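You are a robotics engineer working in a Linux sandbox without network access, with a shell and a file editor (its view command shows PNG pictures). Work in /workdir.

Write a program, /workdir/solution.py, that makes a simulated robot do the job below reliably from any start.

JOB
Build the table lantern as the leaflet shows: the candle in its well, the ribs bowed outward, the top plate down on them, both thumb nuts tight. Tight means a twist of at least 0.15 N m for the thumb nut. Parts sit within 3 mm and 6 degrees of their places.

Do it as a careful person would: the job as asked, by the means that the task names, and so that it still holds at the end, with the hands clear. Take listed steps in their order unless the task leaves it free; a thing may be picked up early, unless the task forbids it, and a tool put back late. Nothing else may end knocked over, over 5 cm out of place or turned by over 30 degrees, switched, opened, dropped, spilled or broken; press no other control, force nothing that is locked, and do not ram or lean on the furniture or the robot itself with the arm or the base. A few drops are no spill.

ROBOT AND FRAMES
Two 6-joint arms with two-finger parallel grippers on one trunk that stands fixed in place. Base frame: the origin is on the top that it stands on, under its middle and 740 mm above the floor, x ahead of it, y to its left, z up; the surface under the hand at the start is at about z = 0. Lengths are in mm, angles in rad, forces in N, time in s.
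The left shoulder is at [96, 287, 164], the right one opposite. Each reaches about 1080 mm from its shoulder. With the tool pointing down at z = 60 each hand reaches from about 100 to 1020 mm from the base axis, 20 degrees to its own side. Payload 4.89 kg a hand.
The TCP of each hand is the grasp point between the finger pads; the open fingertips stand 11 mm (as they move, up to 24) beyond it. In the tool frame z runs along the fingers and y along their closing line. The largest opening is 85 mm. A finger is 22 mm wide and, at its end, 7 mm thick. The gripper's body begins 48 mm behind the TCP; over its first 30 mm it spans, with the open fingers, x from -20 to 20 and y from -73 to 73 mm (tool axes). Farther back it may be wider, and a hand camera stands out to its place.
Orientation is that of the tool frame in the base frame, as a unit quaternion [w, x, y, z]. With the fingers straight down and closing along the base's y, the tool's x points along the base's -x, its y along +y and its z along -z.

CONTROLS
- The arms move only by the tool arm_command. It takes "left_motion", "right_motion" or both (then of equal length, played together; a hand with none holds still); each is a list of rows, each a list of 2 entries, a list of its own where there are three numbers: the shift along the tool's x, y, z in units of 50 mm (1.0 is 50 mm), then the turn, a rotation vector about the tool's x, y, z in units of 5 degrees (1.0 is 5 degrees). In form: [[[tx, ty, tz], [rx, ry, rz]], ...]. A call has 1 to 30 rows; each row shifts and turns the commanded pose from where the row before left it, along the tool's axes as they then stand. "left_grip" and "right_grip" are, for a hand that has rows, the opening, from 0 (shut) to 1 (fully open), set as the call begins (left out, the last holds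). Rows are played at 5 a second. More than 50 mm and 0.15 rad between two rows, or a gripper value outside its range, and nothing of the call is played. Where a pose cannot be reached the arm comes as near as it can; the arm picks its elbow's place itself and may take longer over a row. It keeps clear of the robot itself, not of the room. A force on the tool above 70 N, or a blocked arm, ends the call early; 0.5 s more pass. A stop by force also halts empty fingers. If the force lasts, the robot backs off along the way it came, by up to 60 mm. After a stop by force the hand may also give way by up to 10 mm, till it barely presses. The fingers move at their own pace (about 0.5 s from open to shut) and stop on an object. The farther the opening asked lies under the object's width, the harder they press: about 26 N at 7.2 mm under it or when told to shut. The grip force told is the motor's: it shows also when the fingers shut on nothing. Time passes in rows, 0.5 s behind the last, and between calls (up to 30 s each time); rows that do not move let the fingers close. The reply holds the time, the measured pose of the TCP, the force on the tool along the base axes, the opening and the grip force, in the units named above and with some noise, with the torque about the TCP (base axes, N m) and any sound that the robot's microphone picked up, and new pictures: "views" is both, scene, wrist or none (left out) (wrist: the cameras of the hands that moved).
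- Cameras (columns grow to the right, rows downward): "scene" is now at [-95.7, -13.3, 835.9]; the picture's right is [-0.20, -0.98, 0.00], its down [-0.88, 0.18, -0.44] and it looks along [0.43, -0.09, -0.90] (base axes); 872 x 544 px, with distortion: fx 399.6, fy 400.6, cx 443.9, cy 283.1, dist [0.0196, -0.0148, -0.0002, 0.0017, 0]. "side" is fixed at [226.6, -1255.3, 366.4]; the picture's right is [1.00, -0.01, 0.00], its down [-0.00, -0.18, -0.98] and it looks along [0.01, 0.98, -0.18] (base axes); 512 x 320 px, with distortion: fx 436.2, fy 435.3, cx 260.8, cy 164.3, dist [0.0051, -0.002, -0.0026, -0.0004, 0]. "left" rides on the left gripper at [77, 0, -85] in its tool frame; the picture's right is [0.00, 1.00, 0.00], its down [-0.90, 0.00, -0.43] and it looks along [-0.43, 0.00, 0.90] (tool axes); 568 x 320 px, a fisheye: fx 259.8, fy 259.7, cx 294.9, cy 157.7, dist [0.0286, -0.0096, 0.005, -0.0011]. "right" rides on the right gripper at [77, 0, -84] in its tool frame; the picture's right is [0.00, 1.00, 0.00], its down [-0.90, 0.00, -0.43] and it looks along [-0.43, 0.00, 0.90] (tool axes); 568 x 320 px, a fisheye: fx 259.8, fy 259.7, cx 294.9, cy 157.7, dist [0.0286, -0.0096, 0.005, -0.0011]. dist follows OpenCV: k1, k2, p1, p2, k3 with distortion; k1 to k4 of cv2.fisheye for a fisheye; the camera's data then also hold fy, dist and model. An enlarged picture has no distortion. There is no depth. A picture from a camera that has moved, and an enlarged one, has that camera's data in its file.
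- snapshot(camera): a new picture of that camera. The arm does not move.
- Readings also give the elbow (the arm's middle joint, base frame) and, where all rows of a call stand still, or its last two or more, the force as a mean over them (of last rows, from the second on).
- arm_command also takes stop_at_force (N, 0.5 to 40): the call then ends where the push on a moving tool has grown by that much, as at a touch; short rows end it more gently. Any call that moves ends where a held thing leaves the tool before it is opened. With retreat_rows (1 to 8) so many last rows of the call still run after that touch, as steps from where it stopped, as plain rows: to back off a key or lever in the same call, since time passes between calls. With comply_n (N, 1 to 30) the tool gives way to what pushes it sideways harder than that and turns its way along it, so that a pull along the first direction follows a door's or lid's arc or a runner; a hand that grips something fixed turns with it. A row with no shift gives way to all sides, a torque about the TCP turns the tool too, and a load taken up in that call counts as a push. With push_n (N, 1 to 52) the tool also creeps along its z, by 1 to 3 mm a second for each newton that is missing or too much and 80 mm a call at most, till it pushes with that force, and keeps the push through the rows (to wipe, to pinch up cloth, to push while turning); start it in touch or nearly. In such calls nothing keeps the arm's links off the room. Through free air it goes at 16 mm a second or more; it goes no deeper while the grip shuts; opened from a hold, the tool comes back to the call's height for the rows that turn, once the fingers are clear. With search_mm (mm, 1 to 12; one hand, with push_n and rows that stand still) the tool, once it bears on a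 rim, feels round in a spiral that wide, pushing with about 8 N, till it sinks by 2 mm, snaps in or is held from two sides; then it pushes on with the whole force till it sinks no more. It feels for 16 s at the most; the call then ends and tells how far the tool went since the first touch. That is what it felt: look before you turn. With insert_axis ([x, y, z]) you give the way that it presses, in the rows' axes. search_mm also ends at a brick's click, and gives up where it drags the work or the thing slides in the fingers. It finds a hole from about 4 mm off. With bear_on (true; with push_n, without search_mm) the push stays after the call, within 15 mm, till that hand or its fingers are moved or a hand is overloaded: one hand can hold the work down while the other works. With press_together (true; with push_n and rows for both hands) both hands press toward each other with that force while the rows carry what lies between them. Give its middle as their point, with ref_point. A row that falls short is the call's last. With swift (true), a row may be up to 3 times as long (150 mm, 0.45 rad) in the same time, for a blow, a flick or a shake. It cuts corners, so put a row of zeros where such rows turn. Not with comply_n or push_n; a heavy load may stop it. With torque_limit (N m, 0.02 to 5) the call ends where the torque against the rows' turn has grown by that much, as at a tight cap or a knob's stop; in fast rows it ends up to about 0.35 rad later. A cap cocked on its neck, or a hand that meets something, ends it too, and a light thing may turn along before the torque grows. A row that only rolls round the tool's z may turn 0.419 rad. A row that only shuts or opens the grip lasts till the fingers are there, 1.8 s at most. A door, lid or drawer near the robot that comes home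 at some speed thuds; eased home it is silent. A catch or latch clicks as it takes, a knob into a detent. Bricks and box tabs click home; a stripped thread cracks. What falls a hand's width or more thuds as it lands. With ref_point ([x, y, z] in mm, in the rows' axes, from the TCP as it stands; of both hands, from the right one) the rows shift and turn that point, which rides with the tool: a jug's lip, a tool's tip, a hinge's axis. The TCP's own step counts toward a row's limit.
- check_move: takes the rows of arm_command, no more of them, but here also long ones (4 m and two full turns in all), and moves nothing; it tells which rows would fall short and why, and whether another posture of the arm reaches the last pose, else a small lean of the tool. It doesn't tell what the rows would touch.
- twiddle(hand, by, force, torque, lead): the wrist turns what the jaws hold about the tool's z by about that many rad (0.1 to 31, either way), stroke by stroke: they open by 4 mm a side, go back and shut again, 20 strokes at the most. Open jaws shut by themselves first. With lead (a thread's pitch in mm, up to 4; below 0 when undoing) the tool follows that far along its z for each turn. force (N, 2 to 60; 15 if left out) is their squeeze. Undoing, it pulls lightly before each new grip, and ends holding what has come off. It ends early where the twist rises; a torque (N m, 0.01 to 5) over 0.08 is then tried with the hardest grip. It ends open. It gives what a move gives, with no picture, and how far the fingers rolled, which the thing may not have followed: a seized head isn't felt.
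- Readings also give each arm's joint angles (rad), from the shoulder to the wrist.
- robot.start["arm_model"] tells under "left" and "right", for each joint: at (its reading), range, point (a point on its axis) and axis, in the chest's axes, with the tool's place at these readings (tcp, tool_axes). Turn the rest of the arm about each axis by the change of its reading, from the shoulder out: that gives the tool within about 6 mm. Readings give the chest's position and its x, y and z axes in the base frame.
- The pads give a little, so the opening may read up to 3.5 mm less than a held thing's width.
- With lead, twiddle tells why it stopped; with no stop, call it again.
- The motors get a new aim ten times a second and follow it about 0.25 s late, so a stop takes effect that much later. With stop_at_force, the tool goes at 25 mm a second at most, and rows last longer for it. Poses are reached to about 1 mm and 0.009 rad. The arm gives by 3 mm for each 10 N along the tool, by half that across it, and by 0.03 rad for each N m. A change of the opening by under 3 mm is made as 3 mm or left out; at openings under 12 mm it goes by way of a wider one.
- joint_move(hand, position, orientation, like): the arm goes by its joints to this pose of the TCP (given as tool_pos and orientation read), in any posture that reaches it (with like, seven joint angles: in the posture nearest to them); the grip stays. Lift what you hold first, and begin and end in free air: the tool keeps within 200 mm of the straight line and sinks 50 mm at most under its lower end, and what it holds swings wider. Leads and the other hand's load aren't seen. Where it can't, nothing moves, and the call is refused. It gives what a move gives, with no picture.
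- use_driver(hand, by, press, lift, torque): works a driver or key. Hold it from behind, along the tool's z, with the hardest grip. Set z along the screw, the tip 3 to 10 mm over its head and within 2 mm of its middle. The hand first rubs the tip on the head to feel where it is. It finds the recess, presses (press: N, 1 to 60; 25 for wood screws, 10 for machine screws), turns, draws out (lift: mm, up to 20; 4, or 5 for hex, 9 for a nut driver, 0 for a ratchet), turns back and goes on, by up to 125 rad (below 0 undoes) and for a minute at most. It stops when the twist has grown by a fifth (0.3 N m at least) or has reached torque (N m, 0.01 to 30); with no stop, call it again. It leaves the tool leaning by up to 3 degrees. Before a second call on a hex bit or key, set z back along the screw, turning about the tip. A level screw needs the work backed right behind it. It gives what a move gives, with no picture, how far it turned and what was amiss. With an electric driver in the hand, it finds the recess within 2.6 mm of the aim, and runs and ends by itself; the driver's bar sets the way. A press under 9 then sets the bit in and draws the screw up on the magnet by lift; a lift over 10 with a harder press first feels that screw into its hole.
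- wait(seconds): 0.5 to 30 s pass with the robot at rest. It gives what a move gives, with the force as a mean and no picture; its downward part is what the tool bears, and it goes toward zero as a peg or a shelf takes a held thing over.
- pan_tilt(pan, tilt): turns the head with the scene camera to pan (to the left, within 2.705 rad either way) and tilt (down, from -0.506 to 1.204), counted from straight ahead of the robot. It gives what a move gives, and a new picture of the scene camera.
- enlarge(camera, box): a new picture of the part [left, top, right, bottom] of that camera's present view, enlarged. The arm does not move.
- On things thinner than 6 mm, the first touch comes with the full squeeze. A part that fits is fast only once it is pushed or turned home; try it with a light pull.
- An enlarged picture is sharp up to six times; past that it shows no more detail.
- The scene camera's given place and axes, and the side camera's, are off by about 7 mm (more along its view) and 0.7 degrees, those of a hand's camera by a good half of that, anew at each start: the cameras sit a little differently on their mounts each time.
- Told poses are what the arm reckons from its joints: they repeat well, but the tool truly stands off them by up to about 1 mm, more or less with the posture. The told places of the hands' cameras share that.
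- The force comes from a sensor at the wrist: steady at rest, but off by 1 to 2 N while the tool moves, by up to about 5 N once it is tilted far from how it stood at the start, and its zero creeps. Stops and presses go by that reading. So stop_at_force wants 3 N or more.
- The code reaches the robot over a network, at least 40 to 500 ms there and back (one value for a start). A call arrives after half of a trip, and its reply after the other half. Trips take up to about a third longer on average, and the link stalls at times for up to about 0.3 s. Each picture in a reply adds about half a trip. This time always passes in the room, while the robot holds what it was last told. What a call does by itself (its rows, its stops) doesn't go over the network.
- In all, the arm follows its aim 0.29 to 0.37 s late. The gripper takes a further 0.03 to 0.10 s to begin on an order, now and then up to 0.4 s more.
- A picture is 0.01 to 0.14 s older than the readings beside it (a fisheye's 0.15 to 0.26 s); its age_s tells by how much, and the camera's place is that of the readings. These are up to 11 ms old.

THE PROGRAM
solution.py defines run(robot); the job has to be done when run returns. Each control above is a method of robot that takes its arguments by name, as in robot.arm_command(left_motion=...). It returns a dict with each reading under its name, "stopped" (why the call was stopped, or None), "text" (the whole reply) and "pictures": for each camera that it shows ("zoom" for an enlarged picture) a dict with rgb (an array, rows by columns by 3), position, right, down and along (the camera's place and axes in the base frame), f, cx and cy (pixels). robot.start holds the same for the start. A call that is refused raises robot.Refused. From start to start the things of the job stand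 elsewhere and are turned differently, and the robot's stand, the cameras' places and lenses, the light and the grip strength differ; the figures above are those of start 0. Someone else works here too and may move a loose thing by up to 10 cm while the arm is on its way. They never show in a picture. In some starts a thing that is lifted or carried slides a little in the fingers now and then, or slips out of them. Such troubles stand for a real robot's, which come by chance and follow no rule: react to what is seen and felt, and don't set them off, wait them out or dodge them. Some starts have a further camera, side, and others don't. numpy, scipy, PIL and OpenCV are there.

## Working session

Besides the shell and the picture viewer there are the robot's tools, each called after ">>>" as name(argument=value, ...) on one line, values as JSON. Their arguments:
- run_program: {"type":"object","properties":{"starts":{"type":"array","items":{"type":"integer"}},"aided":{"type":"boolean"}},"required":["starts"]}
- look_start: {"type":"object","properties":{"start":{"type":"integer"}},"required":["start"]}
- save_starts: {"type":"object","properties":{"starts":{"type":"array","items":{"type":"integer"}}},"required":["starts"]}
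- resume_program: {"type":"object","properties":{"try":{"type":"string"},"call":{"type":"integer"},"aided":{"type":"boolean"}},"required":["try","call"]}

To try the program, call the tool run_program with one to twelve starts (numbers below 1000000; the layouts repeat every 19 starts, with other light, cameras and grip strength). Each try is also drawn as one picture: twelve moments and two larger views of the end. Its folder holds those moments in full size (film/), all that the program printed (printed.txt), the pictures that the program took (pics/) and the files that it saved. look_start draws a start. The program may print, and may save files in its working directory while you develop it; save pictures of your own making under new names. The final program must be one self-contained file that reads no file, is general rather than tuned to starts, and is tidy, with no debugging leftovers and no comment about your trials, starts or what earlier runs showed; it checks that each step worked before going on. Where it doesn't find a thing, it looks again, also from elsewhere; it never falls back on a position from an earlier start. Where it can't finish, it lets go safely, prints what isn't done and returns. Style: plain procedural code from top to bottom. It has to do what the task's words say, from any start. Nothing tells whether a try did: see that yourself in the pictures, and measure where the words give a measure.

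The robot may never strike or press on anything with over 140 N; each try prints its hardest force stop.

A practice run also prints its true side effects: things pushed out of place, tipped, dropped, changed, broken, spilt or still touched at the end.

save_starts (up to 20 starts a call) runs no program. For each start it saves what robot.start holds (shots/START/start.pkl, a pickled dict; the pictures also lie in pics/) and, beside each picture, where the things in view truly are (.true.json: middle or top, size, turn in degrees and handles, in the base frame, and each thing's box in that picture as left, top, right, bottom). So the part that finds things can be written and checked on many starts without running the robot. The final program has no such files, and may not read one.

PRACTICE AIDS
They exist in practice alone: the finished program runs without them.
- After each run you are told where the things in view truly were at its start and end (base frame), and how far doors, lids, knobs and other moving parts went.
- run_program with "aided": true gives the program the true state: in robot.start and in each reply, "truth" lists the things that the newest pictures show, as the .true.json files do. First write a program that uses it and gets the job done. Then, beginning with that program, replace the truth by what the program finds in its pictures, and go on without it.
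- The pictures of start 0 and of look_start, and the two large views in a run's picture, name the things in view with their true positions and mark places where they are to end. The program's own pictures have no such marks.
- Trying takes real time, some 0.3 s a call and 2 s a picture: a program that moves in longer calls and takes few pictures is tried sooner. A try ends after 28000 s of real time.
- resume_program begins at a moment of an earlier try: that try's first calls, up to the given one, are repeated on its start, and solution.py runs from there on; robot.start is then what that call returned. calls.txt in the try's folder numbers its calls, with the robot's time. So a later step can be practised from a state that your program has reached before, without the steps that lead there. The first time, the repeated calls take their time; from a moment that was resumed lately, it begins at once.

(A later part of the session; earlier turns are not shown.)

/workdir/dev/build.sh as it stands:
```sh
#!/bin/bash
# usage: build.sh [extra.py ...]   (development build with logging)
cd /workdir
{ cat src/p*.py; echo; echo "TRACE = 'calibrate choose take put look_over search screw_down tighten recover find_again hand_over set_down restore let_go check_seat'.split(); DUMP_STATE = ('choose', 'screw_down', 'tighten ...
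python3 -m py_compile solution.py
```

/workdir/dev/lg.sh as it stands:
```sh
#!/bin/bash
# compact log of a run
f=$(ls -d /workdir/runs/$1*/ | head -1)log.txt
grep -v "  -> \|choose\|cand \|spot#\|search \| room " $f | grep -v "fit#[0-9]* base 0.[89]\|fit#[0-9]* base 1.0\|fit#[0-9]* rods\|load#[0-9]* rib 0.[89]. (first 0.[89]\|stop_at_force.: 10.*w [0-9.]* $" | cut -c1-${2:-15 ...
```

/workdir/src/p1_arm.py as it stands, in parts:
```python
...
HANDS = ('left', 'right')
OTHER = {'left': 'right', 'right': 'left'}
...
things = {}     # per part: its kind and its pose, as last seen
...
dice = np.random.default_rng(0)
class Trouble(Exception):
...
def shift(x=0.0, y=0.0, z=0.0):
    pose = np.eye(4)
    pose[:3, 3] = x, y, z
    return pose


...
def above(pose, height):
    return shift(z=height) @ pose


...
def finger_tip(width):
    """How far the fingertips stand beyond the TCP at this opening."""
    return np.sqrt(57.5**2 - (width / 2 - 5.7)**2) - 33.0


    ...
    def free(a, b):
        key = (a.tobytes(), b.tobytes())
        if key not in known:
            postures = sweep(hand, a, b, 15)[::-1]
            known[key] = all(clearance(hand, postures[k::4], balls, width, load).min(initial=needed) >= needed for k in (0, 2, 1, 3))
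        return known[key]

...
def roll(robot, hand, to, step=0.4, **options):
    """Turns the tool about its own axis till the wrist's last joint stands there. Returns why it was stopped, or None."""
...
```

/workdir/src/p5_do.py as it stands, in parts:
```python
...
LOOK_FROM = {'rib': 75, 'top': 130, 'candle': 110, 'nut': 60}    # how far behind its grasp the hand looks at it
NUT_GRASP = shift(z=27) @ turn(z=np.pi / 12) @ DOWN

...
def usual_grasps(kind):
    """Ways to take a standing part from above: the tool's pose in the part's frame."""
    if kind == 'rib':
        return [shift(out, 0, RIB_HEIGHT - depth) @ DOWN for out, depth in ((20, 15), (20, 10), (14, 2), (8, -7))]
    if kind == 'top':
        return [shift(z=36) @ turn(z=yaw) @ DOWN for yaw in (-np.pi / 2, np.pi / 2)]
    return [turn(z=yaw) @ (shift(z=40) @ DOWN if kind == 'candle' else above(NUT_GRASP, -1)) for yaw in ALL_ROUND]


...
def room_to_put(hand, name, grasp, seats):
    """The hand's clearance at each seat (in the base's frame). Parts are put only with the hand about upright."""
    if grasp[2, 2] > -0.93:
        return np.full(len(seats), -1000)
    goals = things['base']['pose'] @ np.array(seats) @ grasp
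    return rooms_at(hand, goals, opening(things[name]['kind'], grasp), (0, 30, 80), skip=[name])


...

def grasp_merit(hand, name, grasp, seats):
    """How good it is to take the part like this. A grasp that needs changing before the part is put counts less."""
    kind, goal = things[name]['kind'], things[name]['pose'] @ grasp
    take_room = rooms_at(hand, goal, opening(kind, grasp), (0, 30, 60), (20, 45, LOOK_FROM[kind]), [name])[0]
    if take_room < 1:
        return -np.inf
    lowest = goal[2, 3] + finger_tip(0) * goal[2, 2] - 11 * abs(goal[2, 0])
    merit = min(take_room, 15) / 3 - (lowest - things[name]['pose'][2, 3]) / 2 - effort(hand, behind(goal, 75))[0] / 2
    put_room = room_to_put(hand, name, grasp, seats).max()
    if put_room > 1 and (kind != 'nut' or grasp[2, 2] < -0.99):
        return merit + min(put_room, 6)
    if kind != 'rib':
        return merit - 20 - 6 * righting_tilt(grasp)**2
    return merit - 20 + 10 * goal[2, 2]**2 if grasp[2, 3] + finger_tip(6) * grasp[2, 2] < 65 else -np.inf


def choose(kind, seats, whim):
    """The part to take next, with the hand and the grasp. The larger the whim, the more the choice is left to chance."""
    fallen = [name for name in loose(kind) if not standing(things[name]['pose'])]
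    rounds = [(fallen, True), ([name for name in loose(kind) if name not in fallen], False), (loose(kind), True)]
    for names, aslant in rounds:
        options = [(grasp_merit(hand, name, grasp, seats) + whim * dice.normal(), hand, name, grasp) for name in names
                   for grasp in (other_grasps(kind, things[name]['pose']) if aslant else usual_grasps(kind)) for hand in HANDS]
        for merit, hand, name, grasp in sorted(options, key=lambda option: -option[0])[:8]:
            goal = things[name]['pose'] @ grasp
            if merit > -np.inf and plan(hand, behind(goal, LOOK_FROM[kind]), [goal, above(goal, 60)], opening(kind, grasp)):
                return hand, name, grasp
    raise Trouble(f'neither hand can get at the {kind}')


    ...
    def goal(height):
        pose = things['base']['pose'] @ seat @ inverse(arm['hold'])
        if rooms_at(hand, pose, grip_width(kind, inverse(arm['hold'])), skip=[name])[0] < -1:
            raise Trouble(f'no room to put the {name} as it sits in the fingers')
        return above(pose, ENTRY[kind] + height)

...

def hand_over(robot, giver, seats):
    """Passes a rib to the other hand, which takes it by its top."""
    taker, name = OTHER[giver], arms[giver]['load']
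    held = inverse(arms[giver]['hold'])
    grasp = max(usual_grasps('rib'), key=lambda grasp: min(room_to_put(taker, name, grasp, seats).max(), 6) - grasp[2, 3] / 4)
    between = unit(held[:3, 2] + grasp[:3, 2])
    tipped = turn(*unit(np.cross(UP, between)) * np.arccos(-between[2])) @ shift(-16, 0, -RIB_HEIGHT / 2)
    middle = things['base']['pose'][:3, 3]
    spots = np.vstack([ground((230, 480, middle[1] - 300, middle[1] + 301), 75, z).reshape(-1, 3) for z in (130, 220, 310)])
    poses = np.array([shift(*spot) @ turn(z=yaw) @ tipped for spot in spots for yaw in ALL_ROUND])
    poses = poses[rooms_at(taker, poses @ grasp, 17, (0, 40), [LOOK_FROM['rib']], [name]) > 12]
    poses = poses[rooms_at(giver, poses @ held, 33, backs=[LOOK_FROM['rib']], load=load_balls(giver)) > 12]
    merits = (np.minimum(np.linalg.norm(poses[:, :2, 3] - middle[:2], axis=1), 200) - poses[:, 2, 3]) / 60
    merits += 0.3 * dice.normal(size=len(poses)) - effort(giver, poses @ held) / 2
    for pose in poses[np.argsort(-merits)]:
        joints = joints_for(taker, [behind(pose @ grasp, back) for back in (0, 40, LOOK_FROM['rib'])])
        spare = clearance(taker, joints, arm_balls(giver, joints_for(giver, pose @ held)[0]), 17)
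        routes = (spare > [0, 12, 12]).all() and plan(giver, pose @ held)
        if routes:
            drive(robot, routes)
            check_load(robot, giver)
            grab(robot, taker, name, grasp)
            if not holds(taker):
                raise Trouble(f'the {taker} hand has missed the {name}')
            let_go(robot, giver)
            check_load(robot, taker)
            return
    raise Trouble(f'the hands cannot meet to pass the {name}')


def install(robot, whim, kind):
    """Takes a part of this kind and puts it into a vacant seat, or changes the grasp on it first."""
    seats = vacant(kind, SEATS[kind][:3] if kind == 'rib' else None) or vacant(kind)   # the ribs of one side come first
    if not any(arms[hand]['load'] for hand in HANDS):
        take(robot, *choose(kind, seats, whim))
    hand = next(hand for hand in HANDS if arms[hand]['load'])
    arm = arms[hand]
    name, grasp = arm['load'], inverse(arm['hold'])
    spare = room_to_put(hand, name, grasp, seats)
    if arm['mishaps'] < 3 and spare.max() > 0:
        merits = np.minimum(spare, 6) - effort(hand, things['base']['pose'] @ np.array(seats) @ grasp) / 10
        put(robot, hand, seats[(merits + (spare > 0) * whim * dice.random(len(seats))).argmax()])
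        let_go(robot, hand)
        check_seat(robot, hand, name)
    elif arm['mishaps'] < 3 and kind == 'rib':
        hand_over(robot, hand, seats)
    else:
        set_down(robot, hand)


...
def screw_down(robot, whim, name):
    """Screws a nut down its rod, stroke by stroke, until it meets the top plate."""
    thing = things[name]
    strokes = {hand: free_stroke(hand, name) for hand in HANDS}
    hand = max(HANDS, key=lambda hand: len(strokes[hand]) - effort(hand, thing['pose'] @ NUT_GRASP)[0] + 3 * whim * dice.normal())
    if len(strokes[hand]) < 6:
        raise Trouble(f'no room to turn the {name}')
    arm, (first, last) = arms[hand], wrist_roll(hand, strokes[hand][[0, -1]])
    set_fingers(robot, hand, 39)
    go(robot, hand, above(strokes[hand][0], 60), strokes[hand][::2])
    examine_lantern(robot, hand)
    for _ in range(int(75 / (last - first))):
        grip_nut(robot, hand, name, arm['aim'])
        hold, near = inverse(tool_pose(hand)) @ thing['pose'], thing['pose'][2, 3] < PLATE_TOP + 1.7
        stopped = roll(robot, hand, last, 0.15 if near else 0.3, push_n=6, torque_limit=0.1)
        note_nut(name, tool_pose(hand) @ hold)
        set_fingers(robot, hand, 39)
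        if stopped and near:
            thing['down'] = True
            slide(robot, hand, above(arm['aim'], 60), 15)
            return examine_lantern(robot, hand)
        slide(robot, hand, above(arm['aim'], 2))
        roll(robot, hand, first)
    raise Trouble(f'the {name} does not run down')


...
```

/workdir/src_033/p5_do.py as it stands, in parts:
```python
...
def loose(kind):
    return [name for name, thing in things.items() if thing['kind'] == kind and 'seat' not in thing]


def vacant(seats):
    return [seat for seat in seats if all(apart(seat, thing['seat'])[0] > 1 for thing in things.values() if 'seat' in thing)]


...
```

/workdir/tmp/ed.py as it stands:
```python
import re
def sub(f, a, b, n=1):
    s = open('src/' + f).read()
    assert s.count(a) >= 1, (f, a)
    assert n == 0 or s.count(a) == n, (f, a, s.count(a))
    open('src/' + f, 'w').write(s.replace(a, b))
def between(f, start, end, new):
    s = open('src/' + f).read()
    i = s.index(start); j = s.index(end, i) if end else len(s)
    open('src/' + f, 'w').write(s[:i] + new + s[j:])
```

```bash
cd /workdir; dev/lg.sh 041_start130 170 | awk '/TROUBLE the rib 2 has/{f=1} /take +(left|right) top/{f=0} f' | head -75; grep twiddle runs/041_start130/log.txt | cut -c100-330
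```

```text
 125  194  TROUBLE the rib 2 has slipped out of the fingers
 125  194 recover 
 128  199  find_again  rib 2
 128  199   look_over  [314.32 320.49   0.  ] 300 [2.09 2.62 3.14]
 130  201   look_over  [314.32 320.49   0.  ] 300 [4.19 4.71 5.24]
 133  207   look_over  [314.32 320.49   0.  ] 300 [0.   0.52 1.05]
 136  213   sift#5 3 0.76(283 240 11 t98)
 136  213   look_over  [283.16 240.79  11.94] 225.97 [5.24 5.76 0.  ]
 139  232   look_over  [283.16 240.79  11.94] 225.97 [1.05 1.57 2.09]
 141  234   look_over  [283.16 240.79  11.94] 225.97 [3.14 3.67 4.19]
 143  238   sift#6 3 0.75(283 241 14 t99) 0.51(277 212 6 t92)
 143  238   made out#46 rib 2 0.75 (306.8 291.5 23.0|162.1 t80.6) axis [-0.3  -0.94 -0.16]
 143  238 take  right rib 2 (15.8 -16.0 53.3|-77.0 t80.6)
 146  256  fit#47 rib 0.69 (306.3 291.5 23.0|162.3 t80.6) [ 0.51 -0.04  0.1 ] [-0.   -0.23 -0.03]
 152  264   load#48 rib 0.72 (first 0.64) (305.2 292.0 23.0|163.0 t80.6) [ 1.35  0.07 -0.1 ] [ 0.09 -0.56 -0.11] 
 154  268 hand_over  right [(41.6 24.0 18.0|30.0 t0.0)]
 156  279   load#49 rib 0.76 (first 0.74) (258.1 -85.3 91.6|-90.1 t49.8) [ 0.17  0.13 -0.04] [ 0.04 -0.08  0.03] 
 159  285  fit#50 rib 0.73 (258.1 -85.3 91.6|-89.8 t49.7) [-0.04 -0.01 -0.08] [ 0.04 -0.25  0.21]
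 163  292  let_go  right
 167  296 hand_over  left [(41.6 24.0 18.0|30.0 t0.0)]
 167  296  TROUBLE the hands cannot meet to pass the rib 2
 167  296 recover 
 171  312 hand_over  left [(41.6 24.0 18.0|30.0 t0.0)]
 171  312  TROUBLE the hands cannot meet to pass the rib 2
 171  312 recover 
 172  322 hand_over  left [(41.6 24.0 18.0|30.0 t0.0)]
 172  322  TROUBLE the hands cannot meet to pass the rib 2
 172  322 recover 
 173  333 set_down  left
 175  341  play left {'stop_at_force': 5} (150.5 183.9 117.5|90.2 t0.4) short [ 0.27  1.44 39.7 ] F [0.4, -0.4, 0.7] w 6.1 stopped in row 24 (left hand): the force on the
 175  341  let_go  left
 178  345 take  right rib 6 (20.0 0.0 105.0|180.0 t0.0)
 182  358  fit#52 rib 0.76 (359.9 321.0 17.8|90.0 t0.1) [ 0.33  0.32 -0.19] [-0.04 -0.14 -0.18]
 190  370 put  right (41.6 24.0 18.0|30.0 t0.0)
 199  382  play right {'stop_at_force': 6} (286.3 159.2 123.5|-31.6 t0.7) short [ 0.15 -0.07  7.57] F [0.5, -0.7, 0.7] w 6.1 stopped in row 13 (right hand): the force on 
 200  382 let_go  right
 203  386 check_seat  right rib 6
 205  386  fit#61 rib 0.90 (303.2 148.9 17.6|148.6 t0.1) [-0.08  0.26  0.18] [0.12 0.33 0.12]
 205  386 take  right rib 2 (20.0 0.0 105.0|180.0 t0.0)
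 209  397  fit#62 rib 0.15 (150.6 197.8 11.3|-88.5 t0.2) [6.07 0.49 0.05] [-0.01  0.01  1.37]
 209  397  fit#63 rib 0.16 (150.6 197.8 11.3|-88.4 t0.2) [ 0.   -0.01  0.  ] [-0.   -0.    0.12]
 209  397  TROUBLE the rib 2 is not where it was
 209  397 recover 
 212  402  find_again  rib 2
 212  402   look_over  [150.12 203.86   0.  ] 300 [4.19 4.71 5.24]
 214  404   look_over  [150.12 203.86   0.  ] 300 [0.   0.52 1.05]
 216  407   look_over  [150.12 203.86   0.  ] 300 [2.09 2.62 3.14]
 218  411   sift#7 3 0.26(149 66 20 t90) 0.14(149 98 22 t101) 0.12(148 36 22 t100)
 218  411   look_over  [149.52  66.88  20.05] 230.03 [5.24 5.76 0.  ]
 220  424   look_over  [149.52  66.88  20.05] 230.03 [1.05 1.57 2.09]
 222  427   look_over  [149.52  66.88  20.05] 230.03 [3.14 3.67 4.19]
 224  431   sift#8 3 0.53(150 65 19 t86) 0.32(148 35 24 t105) 0.28(150 95 24 t106)
 224  431   made out#64 rib 2 0.86 (149.0 124.1 25.6|-88.0 t88.4) axis [ 0.02 -1.    0.03]
 224  431 take  right rib 2 (0.9 0.0 30.3|-0.0 t88.4)
 227  449  fit#65 rib 0.87 (148.7 124.2 25.5|-87.8 t88.4) [ 0.08 -0.33 -0.08] [-0.27  0.01  0.01]
 234  460 hand_over  right [(-41.6 -24.0 18.0|-150.0 t0.0) (-0.0 -48.0 18.0|-90.0 t0.0) (41.6 -24.0 18.0|-30.0 t0.0)]
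 237  473   load#67 rib 0.86 (first 0.60) (480.9 -148.1 101.4|120.0 t47.5) [-1.14  0.02  0.85] [-0.03  3.02  0.03] 
 241  487  fit#68 rib 0.65 (480.9 -149.3 101.4|119.5 t47.5) [-0.67  0.6  -0.83] [ 0.42 -0.02 -0.37]
 241  487  fit#69 rib 0.65 (480.9 -149.3 101.3|119.5 t47.5) [ 0.02 -0.01 -0.05] [-0.    0.    0.02]
 246  495  let_go  right
 250  499 put  left (-0.0 -48.0 18.0|-90.0 t0.0)
 260  514  play left {'stop_at_force': 6} (405.2 155.5 123.2|-151.5 t0.3) short [0.6  0.4  8.67] F [0.2, -0.2, 0.7] w 6.1 stopped in row 13 (left hand): the force on the 
 261  514 let_go  left
 264  518 check_seat  left rib 2
 266  518  fit#78 rib 0.88 (387.3 146.3 16.8|28.3 t0.7) [-0.18  0.09 -0.36] [-1.02 -0.16 -0.23]
 266  518 take  left rib 5 (20.0 0.0 105.0|180.0 t0.0)
 269  524  fit#79 rib 0.85 (360.1 -20.0 17.8|-90.1 t0.2) [-0.26  0.39 -0.16] [ 0.12 -0.13 -0.3 ]
 277  535 put  left (-41.6 -24.0 18.0|-150.0 t0.0)
 286  547  play left {'stop_at_force': 6} (402.5 88.3 123.4|148.4 t0.5) short [-0.1  0.2  7.9] F [0.1, 0.1, 0.8] w 6.1 stopped in row 13 (left hand): the force on the too
 287  547 let_go  left
 290  551 check_seat  left rib 5
 292  551  fit#88 rib 0.94 (385.8 98.8 17.4|-31.5 t0.4) [0.19 0.14 0.11] [ 0.14 -0.26 -0.03]
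 292  551 take  left rib 3 (20.0 0.0 105.0|180.0 t0.0)
 295  556  fit#89 rib 0.89 (315.0 -19.8 17.8|-90.1 t0.2) [ 0.1   0.14 -0.16] [ 0.09 -0.13  0.18]
 302  566 put  left (41.6 -24.0 18.0|-30.0 t0.0)
6.7, 172.0] roll -1.873 F [-1.0, -1.0, 14.2] [0.2, -0.1, 0.0] T 0.0 0.1 fingers rolled: 0.157|strokes: 2|stopped: the twist at the wrist rose to the torque asked for
4.1, 170.2] roll -0.236 F [-0.1, 0.3, 0.8] [0.7, 0.9, 9.1] T 0.01 0.0 fingers rolled: 0.506|strokes: 2|stopped: the twist at the wrist rose to the torque asked for
```

```bash
cd /workdir; cat > tmp/e1.py <<'E'
exec(open('tmp/ed.py').read())
sub('p5_do.py', "NUT_GRASP = shift(z=27)", "NUT_GRASP = shift(z=29)")
sub('p5_do.py', "above(NUT_GRASP, -1))", "above(NUT_GRASP, -3))")
sub('p5_do.py', "roll(robot, hand, last, 0.15 if near else 0.3, push_n=6, torque_limit=0.1)", "roll(robot, hand, last, 0.15 if near else 0.3, push_n=3 if near else 6, torque_limit=0.1)")
sub('p5_do.py', '''def grasp_merit(hand, name, grasp, seats):''', '''def passable(kind, grasp):
    """Whether the other hand can take the part over: a rib, if this grasp leaves its top free."""
    return kind == 'rib' and grasp[2, 3] + finger_tip(6) * grasp[2, 2] < 65


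def best_to_put(hand, name, seats):
    """The usual grasp with which this hand can best put the part, and its clearance then."""
    options = [(grasp, room_to_put(hand, name, grasp, seats).max()) for grasp in usual_grasps(things[name]['kind'])]
    return max(options, key=lambda option: min(option[1], 6) - option[0][2, 3] / 4 + 100 * (option[1] > 1))


def grasp_merit(hand, name, grasp, seats, other_can_put):''')
sub('p5_do.py', "    return merit - 20 + 10 * goal[2, 2]**2 if grasp[2, 3] + finger_tip(6) * grasp[2, 2] < 65 else -np.inf\n",
    "    return merit - 50 + 30 * other_can_put + 10 * goal[2, 2]**2 if passable(kind, grasp) else -np.inf\n")
sub('p5_do.py', """    for names, aslant in rounds:
        options = [(grasp_merit(hand, name, grasp, seats) + whim * dice.normal(), hand, name, grasp) for name in names
""", """    can_put = {hand: kind == 'rib' and best_to_put(hand, loose(kind)[0], vacant(kind))[1] > 1 for hand in HANDS}
    for names, aslant in rounds:
        options = [(grasp_merit(hand, name, grasp, seats, can_put[OTHER[hand]]) + whim * dice.normal(), hand, name, grasp) for name in names
""")
sub('p5_do.py', "def hand_over(robot, giver, seats):", "def hand_over(robot, giver):")
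sub('p5_do.py', "    grasp = max(usual_grasps('rib'), key=lambda grasp: min(room_to_put(taker, name, grasp, seats).max(), 6) - grasp[2, 3] / 4)\n",
    "    grasp = best_to_put(taker, name, vacant('rib'))[0]\n")
sub('p5_do.py', """    spare = room_to_put(hand, name, grasp, seats)
    if arm['mishaps'] < 3 and spare.max() > 0:
""", """    if room_to_put(hand, name, grasp, seats).max() <= 0:
        seats = vacant(kind)
    spare = room_to_put(hand, name, grasp, seats)
    if arm['mishaps'] < 3 and spare.max() > 0:
""")
sub('p5_do.py', """    elif arm['mishaps'] < 3 and kind == 'rib':
        hand_over(robot, hand, seats)
""", """    elif arm['mishaps'] < 3 and passable(kind, grasp) and best_to_put(OTHER[hand], name, seats)[1] > 1:
        hand_over(robot, hand)
""")
E
python3 tmp/e1.py && dev/build.sh
```

```text
(no output)
```

>>> run_program(starts=[131,132,133,134,135,136,137,138,139,140,141,142], aided=true)

```text
start 131: the program did not end by itself; ended at 905 s after 450 calls; force stops 0; side effects: ln top is still touched; picture: runs/042_start131/film.png
truly, at the start (base frame, mm): lantern base middle [207.0, 102.0, 78.0], turned -168.0 degrees; electric candle middle [276.0, 358.0, 35.0], turned 29.0 degrees; lantern rib middle [220.0, 227.0, 75.0], turned 90.0 degrees; lantern rib middle [265.0, 227.0, 75.0], turned 90.0 degrees; lantern rib middle [310.0, 227.0, 75.0], turned 90.0 degrees; lantern rib middle [220.0, -127.0, 75.0], turned -90.0 degrees; lantern rib middle [265.0, -127.0, 75.0], turned -90.0 degrees; lantern rib middle [310.0, -127.0, 75.0], turned -90.0 degrees; top plate middle [274.0, -270.0, 24.0], turned 96.0 degrees; thumb nut middle [67.0, 127.0, 8.0], turned -50.0 degrees; thumb nut middle [274.0, 432.0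, 8.0], turned -92.0 degrees; leaflet middle [513.0, 69.0, 133.0], turned -88.0 degrees
truly, at the end (base frame, mm): lantern base middle [207.0, 102.0, 78.0], turned -168.0 degrees; electric candle middle [206.0, 102.0, 41.0], turned 26.0 degrees; lantern rib middle [247.0, 138.0, 75.0], turned 43.0 degrees; lantern rib middle [218.0, 49.0, 75.0], turned -78.0 degrees; lantern rib middle [155.0, 118.0, 75.0], turned 162.0 degrees; lantern rib middle [195.0, 155.0, 75.0], turned 102.0 degrees; lantern rib middle [259.0, 85.0, 75.0], turned -17.0 degrees; lantern rib middle [167.0, 65.0, 75.0], turned -138.0 degrees; top plate middle [274.0, -270.0, 24.0], turned 96.0 degrees; thumb nut middle [67.0, 127.0, 8.0], turned -50.0 degrees; thumb nut middle [274.0, 432.0, 8.0], turned -92.0 degrees; axle cap middle [290.0, -470.0, 9.0], turned -90.0 degrees; axle cap middle [230.0, -475.0, 9.0], turned -90.0 degrees; green gear middle [305.0, -555.0, 10.0], turned 180.0 degrees; blue gear middle [215.0, -560.0, 10.0], turned 110.0 degrees; leaflet middle [513.0, 69.0, 133.0], turned -88.0 degrees
the right hand cannot look at the base
the right hand cannot look at the base
the right hand cannot look at the base
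cannot find every rib
cannot find every rib
cannot find every rib

start 132: the program ran to its end; ended at 1196 s after 518 calls; force stops 0; side effects: none; picture: runs/042_start132/film.png
truly, at the start (base frame, mm): lantern base middle [251.0, -22.0, 78.0], turned -131.0 degrees; electric candle middle [105.0, 166.0, 35.0], turned -116.0 degrees; lantern rib middle [270.0, 176.0, 75.0], turned 90.0 degrees; lantern rib middle [315.0, 176.0, 75.0], turned 90.0 degrees; lantern rib middle [360.0, 176.0, 75.0], turned 90.0 degrees; lantern rib middle [270.0, -177.0, 75.0], turned -90.0 degrees; lantern rib middle [315.0, -177.0, 75.0], turned -90.0 degrees; lantern rib middle [360.0, -177.0, 75.0], turned -90.0 degrees; top plate middle [249.0, -379.0, 24.0], turned -23.0 degrees; thumb nut middle [313.0, 249.0, 8.0], turned 160.0 degrees; thumb nut middle [533.0, 270.0, 8.0], turned 39.0 degrees; leaflet middle [542.0, -4.0, 133.0], turned -89.0 degrees; axle cap middle [340.0, -520.0, 9.0], turned -90.0 degrees
truly, at the end (base frame, mm): lantern base middle [253.0, -21.0, 78.0], turned -133.0 degrees; electric candle middle [253.0, -21.0, 41.0], turned -133.0 degrees; lantern rib middle [265.0, 32.0, 75.0], turned 77.0 degrees; lantern rib middle [201.0, -38.0, 75.0], turned -162.0 degrees; lantern rib middle [293.0, -58.0, 75.0], turned -42.0 degrees; lantern rib middle [212.0, 15.0, 75.0], turned 137.0 degrees; lantern rib middle [305.0, -5.0, 75.0], turned 17.0 degrees; lantern rib middle [241.0, -74.0, 75.0], turned -103.0 degrees; top plate middle [253.0, -22.0, 162.0], turned 48.0 degrees; thumb nut middle [289.0, 18.0, 151.0], turned -133.0 degrees; thumb nut middle [216.0, -61.0, 151.0], turned -174.0 degrees; leaflet middle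 [542.0, -4.0, 133.0], turned -89.0 degrees
the candle is not in the fingers
the left arm has no free way
The lantern is built.

start 133: the program ran to its end; ended at 868 s after 501 calls; force stops 0; side effects: none; picture: runs/042_start133/film.png
truly, at the start (base frame, mm): lantern base middle [242.0, 20.0, 78.0], turned -153.0 degrees; electric candle middle [393.0, 296.0, 35.0], turned 33.0 degrees; lantern rib middle [270.0, 226.0, 75.0], turned 90.0 degrees; lantern rib middle [315.0, 226.0, 75.0], turned 90.0 degrees; lantern rib middle [360.0, 226.0, 75.0], turned 90.0 degrees; lantern rib middle [270.0, -127.0, 75.0], turned -90.0 degrees; lantern rib middle [315.0, -127.0, 75.0], turned -90.0 degrees; lantern rib middle [360.0, -127.0, 75.0], turned -90.0 degrees; top plate middle [242.0, -310.0, 24.0], turned 177.0 degrees; thumb nut middle [170.0, 161.0, 8.0], turned -126.0 degrees; thumb nut middle [184.0, 228.0, 8.0], turned -90.0 degrees; leaflet middle [543.0, -7.0, 133.0], turned -87.0 degrees
truly, at the end (base frame, mm): lantern base middle [245.0, 21.0, 78.0], turned -155.0 degrees; electric candle middle [246.0, 21.0, 41.0], turned -17.0 degrees; lantern rib middle [222.0, 70.0, 75.0], turned 115.0 degrees; lantern rib middle [190.0, 26.0, 75.0], turned 175.0 degrees; lantern rib middle [276.0, 66.0, 75.0], turned 54.0 degrees; lantern rib middle [268.0, -29.0, 75.0], turned -65.0 degrees; lantern rib middle [299.0, 16.0, 75.0], turned -5.0 degrees; lantern rib middle [214.0, -24.0, 75.0], turned -125.0 degrees; top plate middle [245.0, 21.0, 162.0], turned -155.0 degrees; thumb nut middle [294.0, 44.0, 151.0], turned -108.0 degrees; thumb nut middle [196.0, -2.0, 151.0], turned -135.0 degrees; leaflet middle [543.0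, -7.0, 133.0], turned -87.0 degrees
The lantern is built.

start 134: the program ran to its end; ended at 897 s after 490 calls; force stops 0; side effects: none; picture: runs/042_start134/film.png
truly, at the start (base frame, mm): lantern base middle [253.0, 64.0, 78.0], turned -133.0 degrees; electric candle middle [449.0, 237.0, 35.0], turned 85.0 degrees; lantern rib middle [320.0, 227.0, 75.0], turned 90.0 degrees; lantern rib middle [365.0, 227.0, 75.0], turned 90.0 degrees; lantern rib middle [410.0, 227.0, 75.0], turned 90.0 degrees; lantern rib middle [320.0, -127.0, 75.0], turned -90.0 degrees; lantern rib middle [365.0, -127.0, 75.0], turned -90.0 degrees; lantern rib middle [410.0, -127.0, 75.0], turned -90.0 degrees; top plate middle [262.0, -285.0, 24.0], turned 76.0 degrees; thumb nut middle [431.0, 361.0, 8.0], turned -83.0 degrees; thumb nut middle [202.0, 225.0, 8.0], turned 94.0 degrees; leaflet middle [587.0, -25.0, 133.0], turned -79.0 degrees
truly, at the end (base frame, mm): lantern base middle [253.0, 67.0, 78.0], turned -134.0 degrees; electric candle middle [254.0, 67.0, 41.0], turned 58.0 degrees; lantern rib middle [214.0, 105.0, 75.0], turned 136.0 degrees; lantern rib middle [266.0, 119.0, 75.0], turned 76.0 degrees; lantern rib middle [201.0, 52.0, 75.0], turned -164.0 degrees; lantern rib middle [240.0, 14.0, 75.0], turned -104.0 degrees; lantern rib middle [305.0, 82.0, 75.0], turned 16.0 degrees; lantern rib middle [292.0, 29.0, 75.0], turned -44.0 degrees; top plate middle [253.0, 67.0, 162.0], turned -134.0 degrees; thumb nut middle [215.0, 28.0, 151.0], turned 111.0 degrees; thumb nut middle [291.0, 105.0, 151.0], turned 92.0 degrees; leaflet middle [587.0, -25.0, 133.0], turned -79.0 degrees
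the nut 2 has slipped out of the fingers
The lantern is built.

start 135: the program ran to its end; ended at 1096 s after 502 calls; force stops 0; side effects: none; picture: runs/042_start135/film.png
truly, at the start (base frame, mm): lantern base middle [265.0, 156.0, 78.0], turned -17.0 degrees; electric candle middle [462.0, 222.0, 35.0], turned 6.0 degrees; lantern rib middle [320.0, 327.0, 75.0], turned 90.0 degrees; lantern rib middle [365.0, 327.0, 75.0], turned 90.0 degrees; lantern rib middle [410.0, 327.0, 75.0], turned 90.0 degrees; lantern rib middle [320.0, -27.0, 75.0], turned -90.0 degrees; lantern rib middle [365.0, -27.0, 75.0], turned -90.0 degrees; lantern rib middle [410.0, -27.0, 75.0], turned -90.0 degrees; top plate middle [488.0, -180.0, 24.0], turned 10.0 degrees; thumb nut middle [490.0, 320.0, 8.0], turned 140.0 degrees; thumb nut middle [310.0, 469.0, 8.0], turned -127.0 degrees; axle cap middle [390.0, -370.0, 9.0], turned -90.0 degrees; green gear middle [405.0, -455.0, 10.0], turned 180.0 degrees; leaflet middle [629.0, -650.0, 133.0], turned -90.0 degrees; axle cap middle [330.0, -375.0, 9.0], turned -90.0 degrees
truly, at the end (base frame, mm): lantern base middle [265.0, 156.0, 78.0], turned -21.0 degrees; electric candle middle [265.0, 154.0, 41.0], turned -16.0 degrees; lantern rib middle [230.0, 198.0, 75.0], turned 129.0 degrees; lantern rib middle [319.0, 164.0, 75.0], turned 9.0 degrees; lantern rib middle [246.0, 104.0, 75.0], turned -111.0 degrees; lantern rib middle [284.0, 207.0, 75.0], turned 69.0 degrees; lantern rib middle [299.0, 113.0, 75.0], turned -51.0 degrees; lantern rib middle [211.0, 147.0, 75.0], turned -171.0 degrees; top plate middle [265.0, 155.0, 162.0], turned -20.0 degrees; thumb nut middle [315.0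, 137.0, 151.0], turned 25.0 degrees; thumb nut middle [214.0, 175.0, 151.0], turned 163.0 degrees; leaflet middle [624.0, 149.0, 133.0], turned -91.0 degrees
the nut 2 is not in the fingers
The lantern is built.

start 136: the program ran to its end; ended at 758 s after 456 calls; force stops 0; side effects: none; picture: runs/042_start136/film.png
truly, at the start (base frame, mm): lantern base middle [356.0, 98.0, 78.0], turned 14.0 degrees; electric candle middle [494.0, 271.0, 35.0], turned -176.0 degrees; lantern rib middle [320.0, 226.0, 75.0], turned 90.0 degrees; lantern rib middle [365.0, 226.0, 75.0], turned 90.0 degrees; lantern rib middle [410.0, 226.0, 75.0], turned 90.0 degrees; lantern rib middle [320.0, -127.0, 75.0], turned -90.0 degrees; lantern rib middle [365.0, -127.0, 75.0], turned -90.0 degrees; lantern rib middle [410.0, -127.0, 75.0], turned -90.0 degrees; top plate middle [408.0, -316.0, 24.0], turned 160.0 degrees; thumb nut middle [188.0, 57.0, 8.0], turned -177.0 degrees; thumb nut middle [187.0, 238.0, 8.0], turned -62.0 degrees; leaflet middle [575.0, 8.0, 133.0], turned -93.0 degrees
truly, at the end (base frame, mm): lantern base middle [360.0, 100.0, 78.0], turned 10.0 degrees; electric candle middle [360.0, 100.0, 41.0], turned 148.0 degrees; lantern rib middle [350.0, 153.0, 75.0], turned 100.0 degrees; lantern rib middle [402.0, 135.0, 75.0], turned 40.0 degrees; lantern rib middle [309.0, 118.0, 75.0], turned 160.0 degrees; lantern rib middle [318.0, 65.0, 75.0], turned -140.0 degrees; lantern rib middle [411.0, 81.0, 75.0], turned -21.0 degrees; lantern rib middle [369.0, 46.0, 75.0], turned -80.0 degrees; top plate middle [360.0, 100.0, 162.0], turned -170.0 degrees; thumb nut middle [306.0, 91.0, 151.0], turned -122.0 degrees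; thumb nut middle [413.0, 109.0, 151.0], turned -125.0 degrees; leaflet middle [575.0, 8.0, 133.0], turned -93.0 degrees
The lantern is built.

start 137: the program ran to its end; ended at 904 s after 516 calls; force stops 0; side effects: none; picture: runs/042_start137/film.png
truly, at the start (base frame, mm): lantern base middle [162.0, 113.0, 78.0], turned -175.0 degrees; electric candle middle [162.0, 271.0, 35.0], turned -66.0 degrees; lantern rib middle [220.0, 327.0, 75.0], turned 90.0 degrees; lantern rib middle [265.0, 327.0, 75.0], turned 90.0 degrees; lantern rib middle [310.0, 327.0, 75.0], turned 90.0 degrees; lantern rib middle [220.0, -27.0, 75.0], turned -90.0 degrees; lantern rib middle [265.0, -27.0, 75.0], turned -90.0 degrees; lantern rib middle [310.0, -27.0, 75.0], turned -90.0 degrees; top plate middle [353.0, -237.0, 24.0], turned 137.0 degrees; thumb nut middle [234.0, 535.0, 8.0], turned -165.0 degrees; thumb nut middle [245.0, 249.0, 8.0], turned -176.0 degrees; axle cap middle [290.0, -370.0, 9.0], turned -90.0 degrees; green gear middle [305.0, -455.0, 10.0], turned 180.0 degrees; axle cap middle [230.0, -375.0, 9.0], turned -90.0 degrees; leaflet middle [529.0, -650.0, 133.0], turned -90.0 degrees; leaflet middle [521.0, 109.0, 133.0], turned -92.0 degrees
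truly, at the end (base frame, mm): lantern base middle [166.0, 118.0, 78.0], turned -178.0 degrees; electric candle middle [166.0, 117.0, 41.0], turned -107.0 degrees; lantern rib middle [164.0, 173.0, 75.0], turned 92.0 degrees; lantern rib middle [212.0, 147.0, 75.0], turned 32.0 degrees; lantern rib middle [118.0, 144.0, 75.0], turned 152.0 degrees; lantern rib middle [214.0, 93.0, 75.0], turned -28.0 degrees; lantern rib middle [120.0, 90.0, 75.0], turned -148.0 degrees; lantern rib middle [168.0, 64.0, 75.0], turned -88.0 degrees; top plate middle [166.0, 118.0, 162.0], turned -178.0 degrees; thumb nut middle [112.0, 116.0, 151.0], turned 73.0 degrees; thumb nut middle [220.0, 120.0, 151.0], turned -128.0 degrees; leaflet middle [521.0, 109.0, 133.0], turned -92.0 degrees
the nut 2 is not where it was
The lantern is built.

start 138: the program ran to its end; ended at 1033 s after 501 calls; force stops 0; side effects: none; picture: runs/042_start138/film.png
truly, at the start (base frame, mm): lantern base middle [343.0, 22.0, 78.0], turned 152.0 degrees; electric candle middle [390.0, 298.0, 35.0], turned 110.0 degrees; lantern rib middle [270.0, 226.0, 75.0], turned 90.0 degrees; lantern rib middle [315.0, 226.0, 75.0], turned 90.0 degrees; lantern rib middle [360.0, 226.0, 75.0], turned 90.0 degrees; lantern rib middle [270.0, -127.0, 75.0], turned -90.0 degrees; lantern rib middle [315.0, -127.0, 75.0], turned -90.0 degrees; lantern rib middle [360.0, -127.0, 75.0], turned -90.0 degrees; top plate middle [374.0, -328.0, 24.0], turned -134.0 degrees; thumb nut middle [319.0, 170.0, 8.0], turned -82.0 degrees; thumb nut middle [347.0, 438.0, 8.0], turned -5.0 degrees; leaflet middle [579.0, 50.0, 133.0], turned -90.0 degrees
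truly, at the end (base frame, mm): lantern base middle [343.0, 24.0, 78.0], turned 148.0 degrees; electric candle middle [344.0, 24.0, 41.0], turned 93.0 degrees; lantern rib middle [315.0, -23.0, 75.0], turned -122.0 degrees; lantern rib middle [398.0, 22.0, 75.0], turned -2.0 degrees; lantern rib middle [317.0, 72.0, 75.0], turned 118.0 degrees; lantern rib middle [289.0, 25.0, 75.0], turned 178.0 degrees; lantern rib middle [372.0, 70.0, 75.0], turned 58.0 degrees; lantern rib middle [369.0, -24.0, 75.0], turned -62.0 degrees; top plate middle [343.0, 24.0, 162.0], turned -32.0 degrees; thumb nut middle [389.0, -4.0, 151.0], turned -30.0 degrees; thumb nut middle [297.0, 53.0, 151.0], turned -163.0 degrees; leaflet middle [579.0, 50.0, 133.0], turned -90.0 degrees
no room to take the nut 2
The lantern is built.

start 139: the program ran to its end; ended at 1181 s after 633 calls; force stops 0; side effects: none; picture: runs/042_start139/film.png
truly, at the start (base frame, mm): lantern base middle [312.0, 120.0, 78.0], turned 97.0 degrees; electric candle middle [260.0, 454.0, 35.0], turned -115.0 degrees; lantern rib middle [220.0, 327.0, 75.0], turned 90.0 degrees; lantern rib middle [265.0, 327.0, 75.0], turned 90.0 degrees; lantern rib middle [310.0, 327.0, 75.0], turned 90.0 degrees; lantern rib middle [220.0, -27.0, 75.0], turned -90.0 degrees; lantern rib middle [265.0, -27.0, 75.0], turned -90.0 degrees; lantern rib middle [310.0, -27.0, 75.0], turned -90.0 degrees; top plate middle [265.0, -173.0, 24.0], turned 103.0 degrees; thumb nut middle [331.0, 246.0, 8.0], turned -46.0 degrees; thumb nut middle [404.0, 446.0, 8.0], turned -11.0 degrees; axle cap middle [290.0, -370.0, 9.0], turned -90.0 degrees; green gear middle [305.0, -455.0, 10.0], turned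 180.0 degrees; axle cap middle [230.0, -375.0, 9.0], turned -90.0 degrees; leaflet middle [529.0, -650.0, 133.0], turned -90.0 degrees; leaflet middle [513.0, 103.0, 133.0], turned -92.0 degrees
truly, at the end (base frame, mm): lantern base middle [314.0, 120.0, 78.0], turned 95.0 degrees; electric candle middle [315.0, 119.0, 41.0], turned -125.0 degrees; lantern rib middle [369.0, 124.0, 75.0], turned 5.0 degrees; lantern rib middle [346.0, 75.0, 75.0], turned -56.0 degrees; lantern rib middle [338.0, 169.0, 75.0], turned 65.0 degrees; lantern rib middle [283.0, 165.0, 75.0], turned 124.0 degrees; lantern rib middle [291.0, 70.0, 75.0], turned -115.0 degrees; lantern rib middle [260.0, 115.0, 75.0], turned -175.0 degrees; top plate middle [315.0, 120.0, 162.0], turned 95.0 degrees; thumb nut middle [319.0, 66.0, 151.0], turned -33.0 degrees; thumb nut middle [310.0, 174.0, 151.0], turned -126.0 degrees; leaflet middle [513.0, 103.0, 133.0], turned -92.0 degrees
the nut 1 does not sit right
cannot see the nut 2 on its rod
cannot see the nut 2 on its rod
cannot find the nut 2
The lantern is built.

start 140: the program ran to its end; ended at 783 s after 476 calls; force stops 0; side effects: none; picture: runs/042_start140/film.png
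truly, at the start (base frame, mm): lantern base middle [272.0, 78.0, 78.0], turned -34.0 degrees; electric candle middle [563.0, 390.0, 35.0], turned -177.0 degrees; lantern rib middle [320.0, 226.0, 75.0], turned 90.0 degrees; lantern rib middle [365.0, 226.0, 75.0], turned 90.0 degrees; lantern rib middle [410.0, 226.0, 75.0], turned 90.0 degrees; lantern rib middle [320.0, -127.0, 75.0], turned -90.0 degrees; lantern rib middle [365.0, -127.0, 75.0], turned -90.0 degrees; lantern rib middle [410.0, -127.0, 75.0], turned -90.0 degrees; top plate middle [464.0, -337.0, 24.0], turned -52.0 degrees; thumb nut middle [358.0, 322.0, 8.0], turned 111.0 degrees; thumb nut middle [420.0, 328.0, 8.0], turned 50.0 degrees; leaflet middle [605.0, 56.0, 133.0], turned -87.0 degrees
truly, at the end (base frame, mm): lantern base middle [269.0, 83.0, 78.0], turned -37.0 degrees; electric candle middle [269.0, 82.0, 41.0], turned 131.0 degrees; lantern rib middle [323.0, 77.0, 75.0], turned -7.0 degrees; lantern rib middle [248.0, 133.0, 75.0], turned 113.0 degrees; lantern rib middle [236.0, 39.0, 75.0], turned -127.0 degrees; lantern rib middle [302.0, 127.0, 75.0], turned 53.0 degrees; lantern rib middle [215.0, 89.0, 75.0], turned 173.0 degrees; lantern rib middle [291.0, 33.0, 75.0], turned -67.0 degrees; top plate middle [269.0, 83.0, 162.0], turned -37.0 degrees; thumb nut middle [226.0, 115.0, 151.0], turned 100.0 degrees; thumb nut middle [312.0, 51.0, 151.0], turned 3.0 degrees; leaflet middle [605.0, 56.0, 133.0], turned -87.0 degrees
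The lantern is built.

start 141: the program ran to its end; ended at 945 s after 464 calls; force stops 0; side effects: none; picture: runs/042_start141/film.png
truly, at the start (base frame, mm): lantern base middle [302.0, -25.0, 78.0], turned 148.0 degrees; electric candle middle [359.0, 257.0, 35.0], turned 26.0 degrees; lantern rib middle [320.0, 176.0, 75.0], turned 90.0 degrees; lantern rib middle [365.0, 176.0, 75.0], turned 90.0 degrees; lantern rib middle [410.0, 176.0, 75.0], turned 90.0 degrees; lantern rib middle [320.0, -177.0, 75.0], turned -90.0 degrees; lantern rib middle [365.0, -177.0, 75.0], turned -90.0 degrees; lantern rib middle [410.0, -177.0, 75.0], turned -90.0 degrees; top plate middle [197.0, -254.0, 24.0], turned -28.0 degrees; thumb nut middle [327.0, 427.0, 8.0], turned -133.0 degrees; thumb nut middle [447.0, 79.0, 8.0], turned 111.0 degrees; leaflet middle [618.0, 3.0, 133.0], turned -90.0 degrees
truly, at the end (base frame, mm): lantern base middle [305.0, -23.0, 78.0], turned 147.0 degrees; electric candle middle [306.0, -23.0, 41.0], turned -21.0 degrees; lantern rib middle [275.0, -68.0, 75.0], turned -124.0 degrees; lantern rib middle [359.0, -26.0, 75.0], turned -3.0 degrees; lantern rib middle [280.0, 26.0, 75.0], turned 117.0 degrees; lantern rib middle [250.0, -20.0, 75.0], turned 177.0 degrees; lantern rib middle [330.0, -71.0, 75.0], turned -63.0 degrees; lantern rib middle [335.0, 23.0, 75.0], turned 57.0 degrees; top plate middle [305.0, -23.0, 162.0], turned -33.0 degrees; thumb nut middle [259.0, 7.0, 151.0], turned 165.0 degrees; thumb nut middle [350.0, -52.0, 151.0], turned -178.0 degrees; leaflet middle [618.0, 3.0, 133.0], turned -90.0 degrees
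The lantern is built.

start 142: the program ran to its end; ended at 937 s after 481 calls; force stops 0; side effects: none; picture: runs/042_start142/film.png
truly, at the start (base frame, mm): lantern base middle [218.0, 33.0, 78.0], turned -132.0 degrees; electric candle middle [383.0, 308.0, 35.0], turned -84.0 degrees; lantern rib middle [220.0, 176.0, 75.0], turned 90.0 degrees; lantern rib middle [265.0, 176.0, 75.0], turned 90.0 degrees; lantern rib middle [310.0, 176.0, 75.0], turned 90.0 degrees; lantern rib middle [220.0, -177.0, 75.0], turned -90.0 degrees; lantern rib middle [265.0, -177.0, 75.0], turned -90.0 degrees; lantern rib middle [310.0, -177.0, 75.0], turned -90.0 degrees; top plate middle [415.0, -368.0, 24.0], turned -145.0 degrees; thumb nut middle [304.0, 306.0, 8.0], turned -115.0 degrees; thumb nut middle [102.0, 194.0, 8.0], turned -179.0 degrees; leaflet middle [482.0, -3.0, 133.0], turned -95.0 degrees
truly, at the end (base frame, mm): lantern base middle [222.0, 27.0, 78.0], turned -134.0 degrees; electric candle middle [222.0, 28.0, 41.0], turned -54.0 degrees; lantern rib middle [183.0, 65.0, 75.0], turned 135.0 degrees; lantern rib middle [236.0, 79.0, 75.0], turned 76.0 degrees; lantern rib middle [170.0, 12.0, 75.0], turned -164.0 degrees; lantern rib middle [274.0, 41.0, 75.0], turned 16.0 degrees; lantern rib middle [209.0, -26.0, 75.0], turned -105.0 degrees; lantern rib middle [261.0, -12.0, 75.0], turned -44.0 degrees; top plate middle [222.0, 27.0, 162.0], turned -134.0 degrees; thumb nut middle [184.0, -12.0, 151.0], turned -165.0 degrees; thumb nut middle [260.0, 65.0, 151.0], turned -178.0 degrees; leaflet middle [482.0, -3.0, 133.0], turned -95.0 degrees
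The lantern is built.
```

```bash
cd /workdir; ls -la runs/042_start131 | head -20; cat runs/042_start131/printed.txt | tail -5; tail -3 runs/042_start131/calls.txt; tail -8 runs/042_start131/log.txt | cut -c1-200; for r in runs/042_*; do tail -1 $r/log.txt | cut -c1-80; done
```

```text
total 1792
drwxr-xr-x   4 agent agent    4096 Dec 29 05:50 .
drwxr-xr-x 101 agent agent    4096 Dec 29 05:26 ..
-rw-r--r--   1 agent agent    9858 Jan  1  1970 calls.txt
drwxr-xr-x   2 agent agent    4096 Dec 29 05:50 film
-rw-r--r--   1 agent agent 1636896 Jan  1  1970 film.png
-rw-r--r--   1 agent agent   39466 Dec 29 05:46 log.txt
drwxr-xr-x   2 agent agent   20480 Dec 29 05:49 pics
-rw-r--r--   1 agent agent     183 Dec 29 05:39 printed.txt
-rw-r--r--   1 agent agent   99686 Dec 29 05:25 solution.py
the right hand cannot look at the base
the right hand cannot look at the base
cannot find every rib
cannot find every rib
cannot find every rib
448 903.4 s arm_command
449 904.6 s arm_command
450 904.7 s enlarge
 441  895 check_seat  left rib 4
 442  895  fit#124 base 0.95 (206.9 102.0 -0.1|12.3 t0.0) [ 0.12 -0.03 -0.09] [ 0.01 -0.01 -0.02]
 443  895  fit#125 rib 0.84 (252.9 87.4 17.3|-17.5 t0.3) [ 0.31  0.35 -0.44] [0.46 0.11 0.1 ]
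 443  895 choose top [(0.0 0.0 138.0|0.0 t0.0) (0.0 0.0 138.0|180.0 t0.0)] 0
 443  895  -> [left top (0.0 0.0 36.0|90.0 t0.0)]
 443  895 take  left top (0.0 0.0 36.0|90.0 t0.0)
 446  899  fit#126 top 0.92 (273.9 -269.8 0.1|96.1 t0.0) [-1.31 -0.3   0.11] [ 0.04 -0.   -0.11]
 448  903  play left {'stop_at_force': 10} (274.6 -270.0 37.4|-173.8 t0.2) short [ 0.71 -0.19  1.29] F [-0.1, -0.3, 0.8] w 30.0 
 448  903  play left {'stop_at_force': 10} (274.6 -270.0 37.4|-173.8 t0.2) short
 518 1196 end; real 2050 cpu 195
 501  868 end; real 1659 cpu 74
 490  897 end; real 1636 cpu 89
 502 1096 end; real 1946 cpu 91
 456  758 end; real 1584 cpu 77
 516  904 end; real 1781 cpu 93
 501 1033 end; real 1913 cpu 83
 633 1181 end; real 1935 cpu 143
 476  783 end; real 1478 cpu 76
 464  945 end; real 1836 cpu 113
 481  937 end; real 1867 cpu 118
```

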